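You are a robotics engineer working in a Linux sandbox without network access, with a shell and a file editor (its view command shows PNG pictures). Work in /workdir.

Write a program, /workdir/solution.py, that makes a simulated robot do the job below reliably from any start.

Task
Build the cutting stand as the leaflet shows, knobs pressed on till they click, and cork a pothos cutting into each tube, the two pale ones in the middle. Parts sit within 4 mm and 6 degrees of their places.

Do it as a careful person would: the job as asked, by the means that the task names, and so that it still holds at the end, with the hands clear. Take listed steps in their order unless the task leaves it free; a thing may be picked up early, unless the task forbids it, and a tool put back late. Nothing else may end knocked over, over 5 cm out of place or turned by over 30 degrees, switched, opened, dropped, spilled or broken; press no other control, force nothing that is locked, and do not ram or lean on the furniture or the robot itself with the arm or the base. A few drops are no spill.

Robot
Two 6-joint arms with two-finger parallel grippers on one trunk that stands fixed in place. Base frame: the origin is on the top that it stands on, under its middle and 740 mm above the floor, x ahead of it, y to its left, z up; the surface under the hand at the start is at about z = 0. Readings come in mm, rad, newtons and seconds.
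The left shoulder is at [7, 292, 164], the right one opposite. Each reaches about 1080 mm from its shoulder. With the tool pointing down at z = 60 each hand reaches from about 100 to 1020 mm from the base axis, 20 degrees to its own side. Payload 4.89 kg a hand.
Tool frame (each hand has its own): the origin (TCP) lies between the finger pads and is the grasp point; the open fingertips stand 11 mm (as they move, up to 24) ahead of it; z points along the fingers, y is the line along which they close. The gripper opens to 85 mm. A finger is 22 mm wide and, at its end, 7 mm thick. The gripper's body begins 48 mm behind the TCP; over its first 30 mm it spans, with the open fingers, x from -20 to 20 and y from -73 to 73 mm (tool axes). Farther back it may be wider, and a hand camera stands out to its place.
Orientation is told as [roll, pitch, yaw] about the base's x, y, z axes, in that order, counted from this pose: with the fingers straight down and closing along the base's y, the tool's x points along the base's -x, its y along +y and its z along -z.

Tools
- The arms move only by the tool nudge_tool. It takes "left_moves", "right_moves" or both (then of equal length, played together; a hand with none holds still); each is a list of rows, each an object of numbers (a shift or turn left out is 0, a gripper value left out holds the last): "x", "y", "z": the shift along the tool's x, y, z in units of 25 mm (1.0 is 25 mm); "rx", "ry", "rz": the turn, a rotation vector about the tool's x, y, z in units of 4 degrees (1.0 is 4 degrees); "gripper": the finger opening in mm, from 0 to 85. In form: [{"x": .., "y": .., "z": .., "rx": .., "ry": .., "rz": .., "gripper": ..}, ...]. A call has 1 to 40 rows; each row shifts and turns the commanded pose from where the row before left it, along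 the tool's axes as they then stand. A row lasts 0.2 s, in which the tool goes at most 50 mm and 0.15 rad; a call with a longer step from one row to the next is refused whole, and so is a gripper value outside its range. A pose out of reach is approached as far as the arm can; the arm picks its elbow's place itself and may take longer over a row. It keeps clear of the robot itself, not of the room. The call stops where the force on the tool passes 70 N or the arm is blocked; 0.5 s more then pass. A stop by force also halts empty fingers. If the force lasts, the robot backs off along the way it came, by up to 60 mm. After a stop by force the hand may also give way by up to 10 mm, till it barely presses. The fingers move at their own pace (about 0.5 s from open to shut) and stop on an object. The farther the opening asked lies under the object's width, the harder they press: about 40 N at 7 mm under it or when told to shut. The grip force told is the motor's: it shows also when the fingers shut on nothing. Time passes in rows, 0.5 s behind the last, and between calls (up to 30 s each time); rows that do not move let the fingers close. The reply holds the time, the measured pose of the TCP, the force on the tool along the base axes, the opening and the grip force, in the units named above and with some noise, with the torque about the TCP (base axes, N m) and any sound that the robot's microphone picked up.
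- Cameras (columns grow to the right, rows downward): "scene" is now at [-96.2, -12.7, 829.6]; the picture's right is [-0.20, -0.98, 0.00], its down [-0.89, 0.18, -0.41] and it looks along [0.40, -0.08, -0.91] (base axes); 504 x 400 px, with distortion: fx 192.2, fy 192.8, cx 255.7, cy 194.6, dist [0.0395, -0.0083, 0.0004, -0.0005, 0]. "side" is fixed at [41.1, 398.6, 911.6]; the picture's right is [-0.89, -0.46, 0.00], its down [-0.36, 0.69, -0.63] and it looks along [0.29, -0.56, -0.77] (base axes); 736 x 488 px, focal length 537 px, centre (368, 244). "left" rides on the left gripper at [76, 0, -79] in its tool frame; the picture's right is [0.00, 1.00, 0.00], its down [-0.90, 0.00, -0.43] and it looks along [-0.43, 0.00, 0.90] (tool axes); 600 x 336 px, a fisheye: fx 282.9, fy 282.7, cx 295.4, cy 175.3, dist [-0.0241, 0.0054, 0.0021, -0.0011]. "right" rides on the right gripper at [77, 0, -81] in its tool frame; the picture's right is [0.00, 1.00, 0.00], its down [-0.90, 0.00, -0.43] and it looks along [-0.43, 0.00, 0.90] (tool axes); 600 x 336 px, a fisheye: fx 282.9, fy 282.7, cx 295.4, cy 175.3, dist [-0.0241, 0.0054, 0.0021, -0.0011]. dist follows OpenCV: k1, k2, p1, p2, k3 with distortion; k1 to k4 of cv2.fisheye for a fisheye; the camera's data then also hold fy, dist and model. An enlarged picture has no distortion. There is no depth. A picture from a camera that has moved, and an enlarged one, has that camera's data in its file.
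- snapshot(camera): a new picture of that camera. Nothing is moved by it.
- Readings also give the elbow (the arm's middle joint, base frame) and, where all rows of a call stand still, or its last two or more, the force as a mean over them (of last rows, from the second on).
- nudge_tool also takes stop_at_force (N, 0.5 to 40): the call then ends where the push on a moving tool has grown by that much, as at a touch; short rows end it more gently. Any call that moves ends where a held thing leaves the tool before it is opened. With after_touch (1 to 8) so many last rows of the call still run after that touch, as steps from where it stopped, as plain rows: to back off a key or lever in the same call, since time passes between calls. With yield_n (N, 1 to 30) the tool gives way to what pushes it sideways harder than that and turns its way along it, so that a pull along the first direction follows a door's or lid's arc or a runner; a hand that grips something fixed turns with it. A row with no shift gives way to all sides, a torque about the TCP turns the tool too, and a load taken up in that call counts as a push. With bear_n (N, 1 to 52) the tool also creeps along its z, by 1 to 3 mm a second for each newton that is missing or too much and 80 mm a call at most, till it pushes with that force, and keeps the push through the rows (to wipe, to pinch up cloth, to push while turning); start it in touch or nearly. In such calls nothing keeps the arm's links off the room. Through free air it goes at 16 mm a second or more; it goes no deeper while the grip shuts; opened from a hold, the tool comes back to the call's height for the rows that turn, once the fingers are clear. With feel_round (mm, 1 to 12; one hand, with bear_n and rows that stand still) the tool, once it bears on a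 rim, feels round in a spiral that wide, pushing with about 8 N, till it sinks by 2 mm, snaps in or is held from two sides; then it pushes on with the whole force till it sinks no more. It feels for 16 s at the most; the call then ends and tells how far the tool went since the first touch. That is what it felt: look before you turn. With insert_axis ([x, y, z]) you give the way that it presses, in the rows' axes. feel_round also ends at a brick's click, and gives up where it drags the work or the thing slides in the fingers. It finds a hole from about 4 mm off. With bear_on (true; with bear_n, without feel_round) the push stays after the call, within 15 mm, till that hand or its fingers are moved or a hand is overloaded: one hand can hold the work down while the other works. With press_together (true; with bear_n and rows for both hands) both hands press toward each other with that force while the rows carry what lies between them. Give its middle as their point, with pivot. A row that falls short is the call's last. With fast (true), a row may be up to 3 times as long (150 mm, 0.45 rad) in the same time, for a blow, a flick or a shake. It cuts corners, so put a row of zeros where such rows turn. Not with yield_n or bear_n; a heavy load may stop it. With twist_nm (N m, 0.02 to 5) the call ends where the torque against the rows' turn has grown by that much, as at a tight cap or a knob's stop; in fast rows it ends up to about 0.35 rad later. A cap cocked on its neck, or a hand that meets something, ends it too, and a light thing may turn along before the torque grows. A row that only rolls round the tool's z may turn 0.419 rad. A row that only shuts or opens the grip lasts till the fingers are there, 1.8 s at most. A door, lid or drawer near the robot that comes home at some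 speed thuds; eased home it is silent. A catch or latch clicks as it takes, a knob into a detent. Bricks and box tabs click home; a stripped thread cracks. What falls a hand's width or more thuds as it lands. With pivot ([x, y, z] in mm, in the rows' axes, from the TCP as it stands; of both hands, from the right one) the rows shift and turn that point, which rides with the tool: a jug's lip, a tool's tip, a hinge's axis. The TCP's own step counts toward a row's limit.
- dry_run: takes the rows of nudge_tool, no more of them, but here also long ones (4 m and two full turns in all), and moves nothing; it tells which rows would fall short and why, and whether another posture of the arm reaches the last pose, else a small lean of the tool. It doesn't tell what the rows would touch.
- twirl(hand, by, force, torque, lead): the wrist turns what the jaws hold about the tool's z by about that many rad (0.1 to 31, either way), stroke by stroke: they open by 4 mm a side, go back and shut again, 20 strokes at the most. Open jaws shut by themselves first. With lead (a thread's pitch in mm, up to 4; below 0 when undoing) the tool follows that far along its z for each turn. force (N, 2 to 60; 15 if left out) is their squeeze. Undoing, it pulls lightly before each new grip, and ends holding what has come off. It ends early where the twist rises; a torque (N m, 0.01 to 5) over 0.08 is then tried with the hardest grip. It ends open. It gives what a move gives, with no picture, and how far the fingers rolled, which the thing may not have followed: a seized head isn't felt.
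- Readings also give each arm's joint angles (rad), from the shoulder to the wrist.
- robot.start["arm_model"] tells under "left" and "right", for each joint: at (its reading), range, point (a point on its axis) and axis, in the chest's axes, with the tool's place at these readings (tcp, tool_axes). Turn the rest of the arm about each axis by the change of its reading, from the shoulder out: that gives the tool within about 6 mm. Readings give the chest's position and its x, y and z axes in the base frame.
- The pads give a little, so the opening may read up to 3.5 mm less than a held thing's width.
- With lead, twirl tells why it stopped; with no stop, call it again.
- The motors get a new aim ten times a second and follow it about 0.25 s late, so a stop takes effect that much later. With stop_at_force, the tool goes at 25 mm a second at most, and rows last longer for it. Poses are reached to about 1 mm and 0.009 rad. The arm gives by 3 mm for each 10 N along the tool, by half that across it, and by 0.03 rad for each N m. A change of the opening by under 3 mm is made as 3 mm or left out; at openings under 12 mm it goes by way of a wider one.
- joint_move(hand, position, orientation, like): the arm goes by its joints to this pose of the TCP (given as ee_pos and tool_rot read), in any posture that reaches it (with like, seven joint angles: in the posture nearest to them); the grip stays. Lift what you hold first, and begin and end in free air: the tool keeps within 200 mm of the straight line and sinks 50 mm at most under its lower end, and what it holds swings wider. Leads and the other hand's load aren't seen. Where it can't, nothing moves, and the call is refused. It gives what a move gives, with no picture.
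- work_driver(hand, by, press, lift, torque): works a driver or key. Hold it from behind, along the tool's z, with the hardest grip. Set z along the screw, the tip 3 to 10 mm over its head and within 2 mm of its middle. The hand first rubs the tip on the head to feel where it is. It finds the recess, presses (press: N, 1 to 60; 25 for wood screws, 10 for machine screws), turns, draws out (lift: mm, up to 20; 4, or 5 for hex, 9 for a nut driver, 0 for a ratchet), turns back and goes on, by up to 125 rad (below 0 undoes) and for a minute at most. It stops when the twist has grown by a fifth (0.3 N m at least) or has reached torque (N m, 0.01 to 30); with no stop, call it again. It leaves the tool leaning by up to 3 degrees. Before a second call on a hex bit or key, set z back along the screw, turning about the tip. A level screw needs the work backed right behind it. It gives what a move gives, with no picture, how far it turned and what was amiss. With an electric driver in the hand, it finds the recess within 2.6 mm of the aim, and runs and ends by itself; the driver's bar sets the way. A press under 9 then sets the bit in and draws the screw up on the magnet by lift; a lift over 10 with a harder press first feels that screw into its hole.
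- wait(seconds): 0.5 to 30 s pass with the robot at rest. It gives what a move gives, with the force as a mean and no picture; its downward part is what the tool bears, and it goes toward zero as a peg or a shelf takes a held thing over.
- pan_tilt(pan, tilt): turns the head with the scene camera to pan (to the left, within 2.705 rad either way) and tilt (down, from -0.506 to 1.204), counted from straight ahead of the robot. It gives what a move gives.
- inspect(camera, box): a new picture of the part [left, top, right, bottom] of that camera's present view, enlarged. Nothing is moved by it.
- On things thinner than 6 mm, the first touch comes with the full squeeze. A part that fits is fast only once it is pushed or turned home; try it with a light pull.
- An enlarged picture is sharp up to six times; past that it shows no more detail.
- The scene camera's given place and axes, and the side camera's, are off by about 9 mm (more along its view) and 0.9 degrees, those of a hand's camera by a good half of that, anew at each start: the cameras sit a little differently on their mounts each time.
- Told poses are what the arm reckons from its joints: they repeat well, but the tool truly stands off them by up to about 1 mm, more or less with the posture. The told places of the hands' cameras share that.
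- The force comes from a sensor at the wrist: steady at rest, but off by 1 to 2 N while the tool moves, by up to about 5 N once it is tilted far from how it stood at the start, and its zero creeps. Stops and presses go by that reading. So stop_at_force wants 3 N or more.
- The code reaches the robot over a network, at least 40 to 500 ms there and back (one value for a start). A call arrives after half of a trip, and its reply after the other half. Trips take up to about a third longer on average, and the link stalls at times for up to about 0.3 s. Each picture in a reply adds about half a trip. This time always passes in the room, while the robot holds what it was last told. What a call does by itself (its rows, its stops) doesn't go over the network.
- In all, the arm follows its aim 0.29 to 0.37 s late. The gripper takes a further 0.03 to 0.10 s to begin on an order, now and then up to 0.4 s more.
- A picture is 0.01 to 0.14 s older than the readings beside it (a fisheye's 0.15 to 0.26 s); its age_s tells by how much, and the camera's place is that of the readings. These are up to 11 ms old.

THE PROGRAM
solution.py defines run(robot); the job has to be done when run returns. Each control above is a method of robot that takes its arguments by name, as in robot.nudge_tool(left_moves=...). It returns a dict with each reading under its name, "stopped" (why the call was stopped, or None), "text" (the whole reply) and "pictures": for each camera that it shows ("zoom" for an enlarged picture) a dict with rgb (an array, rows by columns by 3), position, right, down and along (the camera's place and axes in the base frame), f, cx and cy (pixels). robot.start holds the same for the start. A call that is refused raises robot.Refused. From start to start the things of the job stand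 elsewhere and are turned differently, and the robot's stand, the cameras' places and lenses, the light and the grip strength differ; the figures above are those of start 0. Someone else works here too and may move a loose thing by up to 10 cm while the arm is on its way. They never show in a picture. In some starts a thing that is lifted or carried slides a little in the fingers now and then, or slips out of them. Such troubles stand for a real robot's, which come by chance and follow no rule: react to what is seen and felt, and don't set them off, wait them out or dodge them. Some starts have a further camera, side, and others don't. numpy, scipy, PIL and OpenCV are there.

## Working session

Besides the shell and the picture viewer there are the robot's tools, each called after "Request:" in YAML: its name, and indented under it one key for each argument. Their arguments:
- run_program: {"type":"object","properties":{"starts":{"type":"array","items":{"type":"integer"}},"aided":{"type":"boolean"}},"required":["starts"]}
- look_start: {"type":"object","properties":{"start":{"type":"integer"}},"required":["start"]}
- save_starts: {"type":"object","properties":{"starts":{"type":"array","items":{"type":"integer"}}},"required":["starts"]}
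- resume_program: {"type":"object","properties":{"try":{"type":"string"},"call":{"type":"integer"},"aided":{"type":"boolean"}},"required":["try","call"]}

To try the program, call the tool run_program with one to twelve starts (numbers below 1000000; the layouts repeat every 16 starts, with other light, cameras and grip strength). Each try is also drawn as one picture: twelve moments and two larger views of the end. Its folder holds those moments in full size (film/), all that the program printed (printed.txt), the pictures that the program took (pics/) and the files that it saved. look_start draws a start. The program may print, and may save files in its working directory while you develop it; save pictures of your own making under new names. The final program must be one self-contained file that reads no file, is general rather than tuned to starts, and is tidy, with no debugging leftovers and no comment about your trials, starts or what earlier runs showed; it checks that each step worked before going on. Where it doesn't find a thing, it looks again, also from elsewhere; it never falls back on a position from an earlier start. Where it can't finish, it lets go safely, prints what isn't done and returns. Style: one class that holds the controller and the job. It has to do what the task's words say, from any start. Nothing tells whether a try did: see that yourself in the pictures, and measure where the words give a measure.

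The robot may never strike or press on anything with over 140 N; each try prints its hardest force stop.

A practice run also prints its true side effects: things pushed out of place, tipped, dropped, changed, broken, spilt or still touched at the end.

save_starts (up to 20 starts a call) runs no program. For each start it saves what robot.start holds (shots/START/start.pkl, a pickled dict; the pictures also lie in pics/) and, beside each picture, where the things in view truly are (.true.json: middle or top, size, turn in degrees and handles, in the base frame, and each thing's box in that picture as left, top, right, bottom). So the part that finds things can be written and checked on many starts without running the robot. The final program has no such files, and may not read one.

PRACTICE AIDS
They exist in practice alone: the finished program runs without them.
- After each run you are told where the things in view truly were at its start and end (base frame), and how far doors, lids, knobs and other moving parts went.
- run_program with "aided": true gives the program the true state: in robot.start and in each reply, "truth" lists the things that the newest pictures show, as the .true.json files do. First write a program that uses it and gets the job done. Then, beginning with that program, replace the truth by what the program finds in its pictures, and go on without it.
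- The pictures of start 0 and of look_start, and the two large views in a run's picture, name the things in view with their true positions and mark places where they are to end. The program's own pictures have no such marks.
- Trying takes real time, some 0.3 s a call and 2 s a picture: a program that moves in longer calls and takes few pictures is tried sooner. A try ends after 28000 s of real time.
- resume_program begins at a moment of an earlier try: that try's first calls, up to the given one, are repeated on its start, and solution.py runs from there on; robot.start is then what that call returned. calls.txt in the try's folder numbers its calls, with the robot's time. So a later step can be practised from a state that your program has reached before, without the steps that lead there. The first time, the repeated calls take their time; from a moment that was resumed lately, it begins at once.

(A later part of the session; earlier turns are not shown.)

```bash
cd /workdir && ls dev runs | head -100 && wc -l dev/p*.py
```

```text
dev:
build.sh
data.py
ed.py
exp_base.py
fake.py
hist.py
lg.sh
lib.py
meas.py
mont.py
o1.txt
o2.txt
off.py
offl.py
old
p1_geom.py
p2_vision.py
p3_parts.py
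p4_find.py
p5_motion.py
p6_look.py
p7_job.py
p9_dev.py
pics.py
prep.py
script.py
script_full.py
survey_run.py
t1.py
t2.py
t3.py
vt.py

runs:
003_start6
004_start6
005_start3
006_start19
007_start4
008_start0
008_start1
008_start2
008_start4
008_start5
008_start7
008_start8
008_start9
009_start10
009_start11
009_start12
009_start13
009_start14
009_start15
009_start3
009_start6
010_start5
011_start5
012_start5
013_start5
014_start5
015_start5
016_start5
017_start4
018_start4
019_start4
020_start4
021_start4
022_start4
023_start4
023_start5
024_start4
025_start4
   315 dev/p1_geom.py
   308 dev/p2_vision.py
   170 dev/p3_parts.py
   184 dev/p4_find.py
   167 dev/p5_motion.py
   257 dev/p6_look.py
   431 dev/p7_job.py
    52 dev/p9_dev.py
     6 dev/pics.py
    14 dev/prep.py
  1904 total
```

```bash
cd /workdir && cat dev/p1_geom.py dev/p2_vision.py
```

```text
"""Builds the cutting stand of the leaflet and corks a pothos cutting into each tube.

Lengths are in mm, angles in rad unless a name says degrees. A pose is a 4 x 4 matrix in the base frame.
"""
import itertools
from types import SimpleNamespace

import cv2
import numpy as np
from scipy import ndimage
from scipy.spatial.transform import Rotation

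X, Y, Z = np.eye(3)
HANDS = ("left", "right")
FINGERS_DOWN = np.diag([-1.0, 1.0, -1.0])


# ---------------------------------------------------------------- poses

def unit(v):
    return v / (np.linalg.norm(v, axis=-1, keepdims=True) + 1e-12)


def turn(axis, degrees):
    return Rotation.from_rotvec(unit(np.asarray(axis, float)) * np.radians(degrees)).as_matrix()


def pose(place=(0, 0, 0), axes=None):
    T = np.eye(4)
    T[:3, 3] = place
    if axes is not None:
        T[:3, :3] = axes
    return T


def flat_pose(x, y, z, degrees):
    return pose((x, y, z), turn(Z, degrees))


def yaw_of(T):
    return np.degrees(np.arctan2(T[1, 0], T[0, 0]))


def carry(T, points):
    """Points given in the frame T, told in T's parent frame."""
    return np.asarray(points, float) @ T[:3, :3].T + T[:3, 3]


def shifted(T, by):
    T = T.copy()
    T[..., :3, 3] += by
    return T


def axes_along(z, x_hint=X):
    """Right-handed axes with the given z, and x as near the hint as can be."""
    z = unit(np.asarray(z, float))
    y = np.cross(z, x_hint)
    y = unit(y if np.linalg.norm(y) > 1e-3 else np.cross(z, np.roll(x_hint, 1) + 0.1))
    return np.column_stack([np.cross(y, z), y, z])


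def level_ways(T, step):
    """Level directions, this many degrees apart, from the one that T's z leans to."""
    return [turn(Z, degrees) @ unit(T[:3, 2] * (1, 1, 0) + 1e-3 * X) for degrees in range(0, 360, step)]


def angle_between(a, b):
    return np.degrees(np.arccos(np.clip(np.sum(unit(a) * unit(b), axis=-1), -1, 1)))


def apart(A, B):
    """Distance (mm) and turn (degrees) between two poses."""
    return (np.linalg.norm(A[:3, 3] - B[:3, 3]),
            np.degrees(Rotation.from_matrix(A[:3, :3].T @ B[:3, :3]).magnitude()))


def between(A, B, shares):
    """Poses at these shares of the straight way from A to B."""
    shares = np.asarray(shares, float)[:, None]
    spin = Rotation.from_matrix(A[:3, :3].T @ B[:3, :3]).as_rotvec()
    T = np.tile(np.eye(4), (len(shares), 1, 1))
    T[:, :3, :3] = A[:3, :3] @ Rotation.from_rotvec(shares * spin).as_matrix()
    T[:, :3, 3] = A[:3, 3] + shares * (B[:3, 3] - A[:3, 3])
    return T


def row_between(A, B):
    """The row of nudge_tool that takes the tool from pose A to pose B."""
    shift = A[:3, :3].T @ (B[:3, 3] - A[:3, 3]) / 25
    spin = np.degrees(Rotation.from_matrix(A[:3, :3].T @ B[:3, :3]).as_rotvec()) / 4
    return dict(zip(("x", "y", "z", "rx", "ry", "rz"), map(float, (*shift, *spin))))


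# ---------------------------------------------------------------- the arm and what it may hit

def other(hand):
    return HANDS[hand == "left"]


def nearer_hand(place):
    return "left" if place[1] > 0 else "right"


def make_arm(hand, start):
    model = start["arm_model"][hand]
    point, axis = np.array(model["point"]), np.array(model["axis"])
    across = axis[1]
    upper = point[3] - point[0] - across * ((point[3] - point[0]) @ across)
    wrist = abs((point[6] - point[5]) @ axis[5])
    return SimpleNamespace(
        sign=1 if hand == "right" else -1, base=point[0] + start["chest position"],
        limits=np.array(model["range"])[[0, 1, 3, 4, 5, 6]], upper=np.linalg.norm(upper),
        fore=np.linalg.norm(point[4] - point[3]), side=abs((point[5] - point[0]) @ across), wrist=wrist,
        tool=abs((model["tcp"] - point[5]) @ axis[6]))


def joints_for(arm, T):
    """Joint angles for tool poses (n, 4, 4), elbow up, and which of them are well within the arm's range."""
    x, z = T[:, :3, 0], T[:, :3, 2]
    wrist = T[:, :3, 3] - arm.tool * z - arm.base
    out2 = wrist[:, 0] ** 2 + wrist[:, 1] ** 2 - arm.side ** 2
    out = np.sqrt(np.maximum(out2, 1))
    swing = np.arctan2(wrist[:, 1], wrist[:, 0]) - np.arctan2(arm.sign * arm.side, out)
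    swing = (swing + np.pi) % (2 * np.pi) - np.pi
    ahead = np.column_stack([np.cos(swing), np.sin(swing), 0 * swing])
    across = np.cross(Z, ahead)
    bend = np.arccos(np.clip(arm.sign * np.sum(across * z, 1), -1, 1))
    pitch = np.arctan2(-np.sum(z * ahead, 1), -z[:, 2])
    link = ahead * np.cos(pitch)[:, None] - Z * np.sin(pitch)[:, None]
    r, h = out - arm.wrist * np.cos(pitch), wrist[:, 2] + arm.wrist * np.sin(pitch)
    cosine = (r * r + h * h - arm.upper ** 2 - arm.fore ** 2) / (2 * arm.upper * arm.fore)
    elbow = np.arccos(np.clip(cosine, -1, 1))
    lift = np.arctan2(r, h) - np.arctan2(arm.fore * np.sin(elbow), arm.upper + arm.fore * np.cos(elbow))
    low = arm.limits[3, 0] - 0.15
    nod = (lift + elbow - pitch - low) % (2 * np.pi) + low
    roll = arm.sign * np.arctan2(-np.sum(x * np.cross(z, link), 1), -np.sum(x * link, 1))
    Q = np.column_stack([arm.sign * swing, lift, elbow, nod, bend, roll])
    inside = np.all((Q > arm.limits[:, 0] + 0.08) & (Q < arm.limits[:, 1] - 0.08), axis=1)
    return Q, inside & (out2 > 70 ** 2) & (elbow > 0.3) & (np.sin(bend) > 0.35)


def arm_at(arm, Q):
    """Tool poses and the places of the arm's joints for joint angles (n, 6)."""
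    swing, lift, elbow, nod, bend, roll = (Q[:, [k]] for k in range(6))
    ahead = np.hstack([np.cos(swing), arm.sign * np.sin(swing), 0 * swing])
    side = arm.sign * np.cross(Z, ahead)
    knee = arm.base + arm.upper * (ahead * np.sin(lift) + Z * np.cos(lift))
    fore = knee + arm.fore * (ahead * np.sin(lift + elbow) + Z * np.cos(lift + elbow))
    pitch = lift + elbow - nod
    link = ahead * np.cos(pitch) - Z * np.sin(pitch)
    z = side * np.cos(bend) - (ahead * np.sin(pitch) + Z * np.cos(pitch)) * np.sin(bend)
    x = -link * np.cos(roll) - arm.sign * np.cross(z, link) * np.sin(roll)
    wrist = fore + arm.side * side + arm.wrist * link
    T = np.tile(np.eye(4), (len(Q), 1, 1))
    T[:, :3] = np.stack([x, np.cross(z, x), z, wrist + arm.tool * z], axis=2)
    return T, SimpleNamespace(side=side, knee=knee, fore=fore, link=link, wrist=wrist, z=z)


def arm_rods(arm, joints):
    """The arm up to the gripper as (from, to, radius, number of balls)."""
    j, base = joints, arm.base + 0 * joints.side
    return [(base + 70 * j.side, base + 150 * j.side, 62, 3),
            (base + 138 * j.side, j.knee + 138 * j.side, 50, 9),
            (j.knee + 150 * j.side, j.knee + 10 * j.side, 62, 4),
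            (j.knee + 7 * j.side, j.fore + 7 * j.side, 43, 10),
            (j.fore - 15 * j.side, j.fore + arm.side * j.side, 44, 5),
            (j.wrist - (arm.wrist + 18) * j.link, j.wrist, 43, 4),
            (j.wrist - 18 * j.z, j.wrist + 75 * j.z, 42, 4)]


def arm_balls(rods):
    """The rods of arm_rods as the centres (n, m, 3) and radii of balls."""
    balls = [(a + k * (b - a), radius) for a, b, radius, count in rods for k in np.linspace(0, 1, count)]
    return np.stack([centre for centre, _ in balls], 1), np.array([radius for _, radius in balls], float)


def fingertip(opening):
    """How far the fingertips stand ahead of the TCP at this opening."""
    return 24.3 - 57.15 + np.sqrt(57.15 ** 2 - (opening / 2 - 6.2) ** 2)


def pad_balls(opening):
    """The finger ends as balls (x, y, z, radius) in the tool frame."""
    tip, half, balls = fingertip(opening), opening / 2, []
    for s in (-1, 1):
        balls += [(x, s * (half + y), tip - 1.2, 1.2) for x in (-9.8, 9.8) for y in (1.2, 5.8)]
        balls += [(x, s * (half + 3.5), tip - 3.5, 3.5) for x in (-7.5, -2.5, 2.5, 7.5)]
        balls += [(x, s * (half + 7), tip - z, 7) for x in (-4.5, 4.5) for z in (12, 21, 30)]
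    return np.array(balls)


def hand_balls(opening):
    """The gripper behind the finger ends, with its camera, as balls in the tool frame."""
    tip, half = fingertip(opening), opening / 2
    balls = [(0, 0, -118, 40), (0, 0, -145, 40), (-44, 0, -94, 20), (-44, 0, -114, 20), (80, 0, -100, 23),
             (52, 0, -117, 13), (0, 0, -67, 22)]
    for s in (-1, 1):
        knuckle = np.array([0, s * (half + 24), tip - 49])
        outer = np.array([0, s * (59 + 0.11 * opening), -72 - 0.18 * opening])
        balls += [(*(knuckle + k * (outer - knuckle)), 9) for k in (0, 0.33, 0.67, 1)]
        balls += [(x, s * (half + 8), tip - 42, 9) for x in (-7, 7)]
        balls += [(x, s * (half / 2 + 11), tip / 2 - 55, 9) for x in (-11, 11)]
        balls += [(0, s * 20, -70, 23), (0, s * 26, -90, 23)]
    return np.array(balls, float) + (0, 0, 0, 1.5)


def placed_balls(T, balls):
    return balls[:, :3] @ T[:, :3, :3].transpose(0, 2, 1) + T[:, None, :3, 3]


def lowest(T, balls):
    return (placed_balls(T, balls)[..., 2] - balls[:, 3]).min(1)


def block(T, half, rounding=0.0):
    """An obstacle: a box about the pose T, grown by a radius."""
    return T, np.asarray(half, float), rounding


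def rod(a, b, radius):
    a, b = np.asarray(a, float), np.asarray(b, float)
    return block(pose((a + b) / 2, axes_along(b - a + 1e-6)), (0, 0, np.linalg.norm(b - a) / 2), radius)


def ball_blocks(T, balls, spare):
    return [block(T @ pose(ball[:3]), 0 * X, ball[3] + spare) for ball in balls]


def gap(centres, radii, blocks):
    """The least distance between each set of balls (n, m, 3) and the blocks."""
    least = np.full(len(centres), 1e3)
    if not centres.size:
        return least
    middle = centres.mean(1)
    spread = (np.linalg.norm(centres - middle[:, None], axis=2) + radii).max(1)
    for T, half, rounding in blocks:
        rough = np.linalg.norm(np.maximum(np.abs((middle - T[:3, 3]) @ T[:3, :3]) - half, 0), axis=1)
        near = np.flatnonzero(rough - spread - rounding < 60)
        if len(near):
            q = np.abs((centres[near] - T[:3, 3]) @ T[:3, :3]) - half
            d = np.linalg.norm(np.maximum(q, 0), axis=2) + np.minimum(q.max(2), 0) - rounding - radii
            least[near] = np.minimum(least[near], d.min(1))
    return least


def hits(origin, rays, blocks):
    """How many ray lengths from the origin each ray first meets a block."""
    nearest = np.full(rays.shape[:-1], 5000, np.float32)
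    for T, half, rounding in blocks:
        start, way = (origin - T[:3, 3]) @ T[:3, :3], rays @ T[:3, :3] + 1e-9
        a, b = (-half - 0.85 * rounding - start) / way, (half + 0.85 * rounding - start) / way
        enter, leave = np.minimum(a, b).max(-1), np.maximum(a, b).min(-1)
        np.minimum(nearest, np.where((enter < leave) & (enter > 0), enter, 5000), out=nearest, casting="unsafe")
    return nearest


def rod_gap(centres, radii, a, b, radius):
    """The least distance between each set of balls and its own rod from a to b."""
    along = (b - a)[:, None]
    share = np.clip(np.sum((centres - a[:, None]) * along, 2) / np.sum(along * along, 2), 0, 1)
    return (np.linalg.norm(centres - a[:, None] - share[..., None] * along, axis=2) - radii - radius).min(1)


def trunk_blocks(arms):
    """The head's mast and the feet of the arms."""
    blocks = [rod((0, 0, 0), (0, 0, 30), 50), block(pose((-18, 0, 78)), (92, 28, 22), 4),
              rod((0, 0, 90), (-155, 0, 760), 26), rod((-130, 0, 830), (-130, 0, 880), 80)]
    for arm in arms:
        blocks += [rod(arm.base * (1, 1, 0), arm.base + 10 * Z, 62), rod(arm.base * (1, 1, 0) - 30 * Z, arm.base * (1, 1, 0), 78)]
    return blocks


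def wall_blocks(back, right):
    return [block(pose((back + 497, 0, 0)), (500, 3000, 3000)), block(pose((0, right - 497, 0)), (3000, 500, 3000))]


def joint_span(a, b):
    """How far sets of joint angles are apart, in steps that move the hand by some 15 mm."""
    return np.linalg.norm((np.asarray(b) - a) * (55, 55, 40, 25, 22, 14), axis=-1)


def connect(first, last, free_part, waypoint, tries):
    """A way between two sets of joint angles: a tree of corners grows from each, till the two meet; else None.

    free_part(a, b) gives the straight way from a to b as far as it is free; waypoint tells where to grow to.
    """
    def open_between(a, b):
        way = free_part(a, b)
        return len(way) > 0 and np.allclose(way[-1], b)

    def nearest(tree, target):
        return [tree[k] for k in np.argsort(joint_span([branch[-1] for branch in tree], target))]

    def shortened(corners):
        corners = [q for a, b in zip(corners, corners[1:]) for q in np.linspace(a, b, 3)[:-1]] + corners[-1:]
        kept = corners[:1]
        while len(corners) > 1:
            corners = corners[next((k for k in range(len(corners) - 1, 1, -1) if open_between(corners[0], corners[k])), 1):]
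            kept.append(corners[0])
        return kept

    trees, corners = ([[first]], [[last]]), [first, last] if open_between(first, last) else None
    for turns, side in itertools.product(range(tries), (0, 1)):
        if corners:
            break
        target = waypoint(turns, trees[side][(turns > 2) * turns * 7919 % len(trees[side])][-1])
        branch = nearest(trees[side], target)[0]
        way = free_part(branch[-1], target)
        if len(way) > 3:
            branch = [*branch, way[-1 if np.allclose(way[-1], target) else -3]]
            trees[side].append(branch)
            met = next((b for b in nearest(trees[1 - side], branch[-1])[:2] if open_between(branch[-1], b[-1])), None)
            corners = met and shortened(shortened(branch + met[::-1])[::-1])[::2 * side - 1]
    return corners and np.vstack([np.linspace(a, b, int(joint_span(a, b)) + 2) for a, b in zip(corners, corners[1:])])


# ---------------------------------------------------------------- pictures

ZOOM = [130, 0, 460, 330]

# Colours after white balance: the range of the hue in degrees, and that of the saturation.
TINTS = {"walnut": (52, 115, 0.11, 0.8), "beech": (41, 57, 0.33, 0.78), "pine": (31, 52, 0.2, 0.66),
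         "cork": (33, 56, 0.25, 0.75), "brass": (8, 31, 0.45, 2), "green": (-50, 3, 0.2, 3),
         "skirting": (30, 62, 0.76, 3)}


def told_camera(picture):
    axes = np.column_stack([picture["right"], picture["down"], picture["along"]])
    return pose(picture["position"], Rotation.from_matrix(axes).as_matrix())


def colour_cast(rgb):
    """The colour of the grey top, which fills most of a picture from above."""
    logs = np.log(cv2.blur(rgb.astype(np.float32), (5, 5))[::4, ::4].reshape(-1, 3) + 1)
    logs = logs[logs[:, 1] > np.median(logs[:, 1]) - 0.5]
    logs -= logs[:, [1]]
    middle = np.median(logs, 0)
    for width in (0.1, 0.05, 0.04):
        off = np.linalg.norm(logs - middle, axis=1)
        middle = logs[off <= max(width, off.min())].mean(0)
    return np.exp(middle)


def make_view(picture, eye, hidden=()):
    """A picture with its camera; hidden lists sets of balls (x, y, z, radius) whose outlines are masked out."""
    if eye.cast is None:
        eye.cast = colour_cast(picture["rgb"])
    rgb = cv2.GaussianBlur((picture["rgb"] / eye.cast).astype(np.float32), (0, 0), 0.8)
    view = SimpleNamespace(rgb=rgb, told=told_camera(picture), eye=eye, f=picture["f"], maps={},
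                           centre=np.array([picture["cx"], picture["cy"]]) - 0.5, seen=np.ones(rgb.shape[:2], np.uint8))
    veil(view, [])
    for balls in hidden:
        uv, depth = project(view, balls[:, :3])
        for middle, z, radius in zip(uv, depth, balls[:, 3]):
            if z > 1.5 * radius and np.abs(middle).max() < 5000:
                cv2.circle(view.seen, tuple(middle.astype(int)), int(radius * view.f / z) + 1, 0, -1)
    return view


def camera(view):
    return view.told @ view.eye.fix


def project(view, points):
    C = camera(view)
    local = (np.asarray(points, float) - C[:3, 3]) @ C[:3, :3]
    depth = local[..., 2]
    return local[..., :2] * (view.f / np.maximum(depth, 1))[..., None] + view.centre, depth


def sample(image, uv):
    """The image's values at these pixels; zero outside."""
    flat = uv.reshape(-1, 2).astype(np.float32)
    count = len(flat)
    flat = np.pad(np.clip(flat, -9, 9999), ((0, 1024 - count % 1024), (0, 0))).reshape(-1, 1024, 2)
    values = cv2.remap(image, flat, None, cv2.INTER_LINEAR)
    return values.reshape(-1, *image.shape[2:])[:count].reshape(uv.shape[:-1] + image.shape[2:])


def veil(view, blocks):
    """Notes how far the view reaches at each pixel before one of these blocks hides what lies behind."""
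    rows, columns = np.mgrid[:view.seen.shape[0]:3, :view.seen.shape[1]:3]
    C = camera(view)
    rays = np.dstack([(np.dstack([columns, rows]) - view.centre) / view.f, 1 + 0 * rows]) @ C[:3, :3].T
    view.depth = cv2.erode(hits(C[:3, 3], rays, blocks), np.ones((2, 2), np.uint8))


def sighted(view, points):
    """The pixels of these points, and which of them the view shows."""
    uv, depth = project(view, points)
    return uv, (sample(view.seen, uv) > 0) & (depth > 20) & (depth < sample(view.depth, uv / 3) + 4)


def ramp(value, low, high):
    return np.clip((value - low) / (high - low), 0, 1)


def tint(view, name):
    """How well each pixel has this colour, from 0 to 1."""
    if "hue" not in view.maps:
        r, g, b = np.moveaxis(cv2.GaussianBlur(view.rgb, (0, 0), 0.6), 2, 0)
        light = (r + g + b) / 3
        view.maps["hue"] = np.degrees(np.arctan2(r - g, g - b))
        view.maps["saturation"] = np.hypot(r - g, g - b) / (light + 3)
        grey = np.median(light[(view.maps["saturation"] < 0.08) & (view.seen > 0)].tolist() + [100])
        view.maps["paper"] = (ramp(light / grey, 0.95, 1.5) * ramp(-view.maps["saturation"], -0.2, -0.1)).astype(np.float32)
    if name == "stem" and name not in view.maps:
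        view.maps[name] = cv2.dilate(tint(view, "green"), np.ones((3, 3), np.uint8))
    if name not in view.maps:
        low, high, least, most = TINTS[name]
        hue, saturation = view.maps["hue"], view.maps["saturation"]
        view.maps[name] = (ramp(hue, low - 3, low + 3) * ramp(-hue, -high - 3, -high + 3)
                           * ramp(saturation / least, 0.7, 1.3) * ramp(-saturation / most, -1.1, -0.9)).astype(np.float32)
    return view.maps[name]


def tint_at(views, name, points):
    """The mean of a colour's map at these points over the views that see them, and the number of those views."""
    total = count = 0
    for view in views:
        uv, seen = sighted(view, points)
        total, count = total + seen * sample(tint(view, name), uv), count + seen.astype(np.float32)
    return total / np.maximum(count, 1), count


# ---------------------------------------------------------------- shapes and their edges

def brick(x, y, z):
    """The corners of a box, from its ranges along the three axes."""
    return np.array(list(itertools.product(x, y, z)), float)


def lathe(*profile, sides=32):
    """The corners of a convex turned body about z, from (z, radius) pairs."""
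    a = np.arange(sides) * 2 * np.pi / sides
    return np.vstack([np.column_stack([r * np.cos(a), r * np.sin(a), z + 0 * a]) for z, r in profile])


def oblong(x, y, length, width, z, hole=False):
    """Points round a level rectangle, each with the direction that leads off the material."""
    marks = []
    for s in (-1, 1):
        marks += [(x + k, y + s * width / 2, z, 0, s, 0) for k in np.linspace(2 - length / 2, length / 2 - 2, int(length / 4) + 4)]
        marks += [(x + s * length / 2, y + k, z, s, 0, 0) for k in np.linspace(2 - width / 2, width / 2 - 2, int(width / 4) + 4)]
    return np.array(marks, float) * (1, 1, 1, *[-1 if hole else 1] * 3)


def bore(x, y, diameter, z):
    """Points round a level round hole, each with the direction that leads off the material."""
    a = np.arange(24) * np.pi / 12
    out = np.column_stack([np.cos(a), np.sin(a), 0 * a])
    return np.hstack([(x, y, z) + out * diameter / 2, -out])


def outline(shape, T, view, spacing=4.0):
    """Points of the shape's outline as this view sees it, and the picture's direction out of the shape at each."""
    hulls, found = [], []
    for solid in shape.solids:
        corners = carry(T, solid)
        uv, depth = project(view, corners)
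        if depth.min() < 20:
            return np.zeros((0, 3)), np.zeros((0, 2))
        order = cv2.convexHull(uv.astype(np.float32), returnPoints=False)[:, 0]
        sides = np.roll(uv[order], -1, 0) - uv[order]
        hulls.append((corners[order], uv[order], np.linalg.norm(sides, axis=1), unit(sides[:, ::-1] * (1, -1))))
    for k, (corners, uv, lengths, normals) in enumerate(hulls):
        ends = np.r_[0, np.cumsum(lengths)]
        marks = np.arange(spacing / 2, ends[-1], spacing)
        side = np.searchsorted(ends, marks) - 1
        share = ((marks - ends[side]) / lengths[side])[:, None]
        points = corners[side] + share * (np.roll(corners, -1, 0) - corners)[side]
        at, keep = project(view, points)[0] + 2 * normals[side], np.ones(len(marks), bool)
        for _, uv2, _, normals2 in hulls[:k] + hulls[k + 1:]:
            keep &= np.einsum("ijk,jk->ij", at[:, None] - uv2, normals2).max(1) > 0.5
        found.append((points[keep], normals[side][keep]))
    return np.vstack([p for p, _ in found]), np.vstack([n for _, n in found])


def face_edges(shape, T, view):
    """Points of the edges of the shape's top face, and the picture's direction off the face at each."""
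    points = carry(T, shape.edges[:, :3])
    along = np.cross(shape.edges[:, 3:], Z) @ T[:3, :3].T
    uv = project(view, points)[0]
    normals = unit(project(view, points + along)[0] - uv)[:, ::-1] * (1, -1)
    out = project(view, points + shape.edges[:, 3:] @ T[:3, :3].T)[0] - uv
    return points, normals * np.sign(np.sum(normals * out, 1))[:, None]


def edge_marks(shape, T, view, reach):
    """Searches the picture across each of the shape's edges, this many mm either way.

    Gives the points, their directions in the picture, where the edge was found and how distinct it is.
    """
    points, normals = face_edges(shape, T, view) if hasattr(shape, "edges") else outline(shape, T, view)
    uv, depth = project(view, points)
    span = int(np.clip(reach * view.f / max(np.median(depth), 20), 2, 40)) if len(points) else 2
    steps = np.arange(-span - 4, span + 5)
    lines = uv[:, None] + steps[:, None] * normals[:, None]
    keep = sample(view.seen, lines[:, ::2]).all(1) & sighted(view, points)[1]
    points, normals, uv, lines = points[keep], normals[keep], uv[keep], lines[keep]
    colours, own = sample(view.rgb, lines), sample(tint(view, shape.tint), lines)
    if hasattr(shape, "edges"):
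        change = colours[:, 5:-3] - colours[:, 3:-5]
        grey = change.mean(2, keepdims=True)
        slope = np.sqrt(grey[..., 0] ** 2 + 6 * np.sum((change - grey) ** 2, 2))
        light = colours.mean(2) + 12
        inner = ramp(light[:, :-8] / np.median(light[:, :3], axis=1, keepdims=True), 0.55, 0.85)
        merit = ramp(slope / light[:, :-8], 0.03, 0.3) * inner * (own[:, :-8] + own[:, 1:-7]) / 2
    else:
        chroma = colours - colours.mean(2, keepdims=True)
        chroma /= colours.mean(2, keepdims=True) + 12
        slope = np.linalg.norm(chroma[:, 5:-3] - chroma[:, 3:-5], axis=2)
        step = (own[:, :-8] + own[:, 1:-7] + own[:, 2:-6] - own[:, 6:-2] - own[:, 7:-1] - own[:, 8:]) / 3
        merit = np.maximum(step, 0)
    merit = merit * (0.75 + 0.25 * slope / (slope.max(1, keepdims=True, initial=0) + 1e-6))
    best = np.argmax(merit * np.exp(-0.3 * (steps[4:-4] / span) ** 2), axis=1)
    rows = np.arange(len(best))
    near = np.clip(best[:, None] + np.arange(-2, 3), 0, 2 * span)
    weights = slope[rows[:, None], near] ** 3 + 1e-12
    offset = np.sum(weights * near, 1) / weights.sum(1) - span
    return SimpleNamespace(view=view, local=carry(np.linalg.inv(T), points), normals=normals,
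                           found=uv + offset[:, None] * normals, weight=ramp(merit[rows, best], 0.15, 0.6))


def stem_marks(T, view, reach):
    """Searches the picture across a cutting's stem for its green middle line; gives what edge_marks gives."""
    local = np.outer(np.linspace(-19, -82, 22), Z)
    (uv, seen), depth = sighted(view, carry(T, local)), project(view, carry(T, local[10]))[1]
    normal, scale = unit(uv[-1] - uv[0])[::-1] * (1, -1), view.f / max(depth, 20)
    span, side = int(np.clip((reach + 2) * scale, 3, 60)), int(np.clip(5 * scale, 4, 30))
    steps = np.arange(-span - side, span + side + 1)
    lines = uv[:, None] + steps[:, None] * normal
    keep = seen & sample(view.seen, lines[:, side:-side:2]).all(1) & (np.linalg.norm(uv[-1] - uv[0]) > 15 * scale)
    green = ndimage.gaussian_filter1d(sample(tint(view, "green"), lines[keep]), max(scale, 0.7), axis=1)
    ridge = green[:, side:-side] - np.maximum(green[:, :-2 * side], green[:, 2 * side:])
    best = np.argmax(ridge * np.exp(-0.3 * (steps[side:-side] / span) ** 2), axis=1)
    rows, near = np.arange(len(best))[:, None], best[:, None] + np.arange(2 * side + 1)
    weights = green[rows, near] ** 2 + 1e-9
    offset = np.sum(weights * steps[near], 1) / weights.sum(1)
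    return SimpleNamespace(view=view, local=local[keep], normals=np.tile(normal, (len(best), 1)),
                           found=uv[keep] + offset[:, None] * normal, weight=ramp(ridge[rows[:, 0], best], 0.1, 0.4))


def mark_errors(marks, T):
    """Each mark's error in pixels, and its change with a twist of the shape and with one of the camera."""
    C, points = camera(marks.view), carry(T, marks.local)
    local = (points - C[:3, 3]) @ C[:3, :3]
    error = np.sum((marks.found - project(marks.view, points)[0]) * marks.normals, 1)
    slant = np.sum(marks.normals * local[:, :2], 1) / local[:, 2]
    change = np.column_stack([marks.normals, -slant]) * (marks.view.f / local[:, [2]])
    world = change @ C[:3, :3].T
    return (error, np.hstack([world, np.cross(points - T[:3, 3], world)]), -np.hstack([change, np.cross(local, change)]))


def twisted(T, twist):
    return pose(T[:3, 3] + twist[:3], Rotation.from_rotvec(twist[3:]).as_matrix() @ T[:3, :3])


def trust(error, weight):
    """Weights that leave out stray edges."""
    width = max(1.0, 1.8 * np.median(np.abs(error[weight > 0.3]))) if np.any(weight > 0.3) else 1.0
    return weight / (1 + (error / width) ** 2) ** 2


ON_TOP = np.eye(6)[:, [0, 1, 5]]
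FREE = np.eye(6)
FIXED = FREE[:, :0]


def twist_between(A, B):
    return np.r_[B[:3, 3] - A[:3, 3], Rotation.from_matrix(B[:3, :3] @ A[:3, :3].T).as_rotvec()]


def fit(shape, T, views, freedom, reaches=(8, 4, 2), extra=None, firmness=0.0, anchor=None):
    """Moves the pose, along the twists in the columns of freedom, till the shape's edges lie on the pictures'.

    A spring of this firmness draws it to the anchor, or to where it began.
    Gives the pose and the share of the edges in sight that agree with it; -1 if hardly any is in sight.
    """
    anchor = T if anchor is None else anchor
    spring, damping = (freedom.T * np.repeat(weights, 3) for weights in ((firmness, 50 ** 2 * firmness), (0.05, 30)))
    for reach in reaches:
        marks = [edge_marks(shape, T, view, reach) for view in views]
        marks += extra(T, reach) if extra else []
        weight = np.concatenate([m.weight for m in marks] + [np.zeros(0)])
        if np.sum(weight) < 6:
            return T, 0.0 if len(weight) > 12 else -1.0
        for _ in range(4):
            error, change, _ = map(np.concatenate, zip(*(mark_errors(m, T) for m in marks)))
            change = change @ freedom
            weighted = change.T * trust(error, weight)
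            pull = weighted @ error - spring @ twist_between(anchor, T)
            T = twisted(T, freedom @ np.linalg.solve(weighted @ change + (spring + damping) @ freedom, pull))
    pixel = np.concatenate([project(m.view, carry(T, m.local))[1] / m.view.f for m in marks])
    return T, float(np.mean((weight > 0.3) & (np.abs(error) < 1.2 + 0.5 / pixel)))


def calibrate(eye, views, things, reaches=(10, 6, 4, 2.5, 2)):
    """Finds how the camera truly sits on its mount, from flat (shape, pose) things seen in several of its views.

    Gives the things' poses.
    """
    poses, size = [T for _, T in things], 6 + 3 * len(things)
    belief = np.diag([1 / 4 ** 2] * 2 + [1 / 9 ** 2] + [1 / 0.008 ** 2] * 3 + [1e-3] * (size - 6)) * 10
    for reach in reaches:
        marks = [(k, edge_marks(shape, poses[k], view, reach)) for k, (shape, _) in enumerate(things) for view in views]
        weight = np.concatenate([m.weight for _, m in marks])
        for _ in range(4):
            errors, changes = [], []
            for k, m in marks:
                error, of_thing, of_camera = mark_errors(m, poses[k])
                change = np.zeros((len(error), size))
                change[:, :6], change[:, 6 + 3 * k:9 + 3 * k] = of_camera, of_thing @ ON_TOP
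                errors.append(error)
                changes.append(change)
            error, change = np.concatenate(errors), np.vstack(changes)
            weighted = change.T * trust(error, weight)
            now = np.r_[eye.fix[:3, 3], Rotation.from_matrix(eye.fix[:3, :3]).as_rotvec(), np.zeros(size - 6)]
            step = np.linalg.solve(weighted @ change + belief, weighted @ error - belief @ now)
            eye.fix = eye.fix @ twisted(np.eye(4), step[:6])
            poses = [twisted(T, ON_TOP @ step[6 + 3 * k:9 + 3 * k]) for k, T in enumerate(poses)]
    return poses
```

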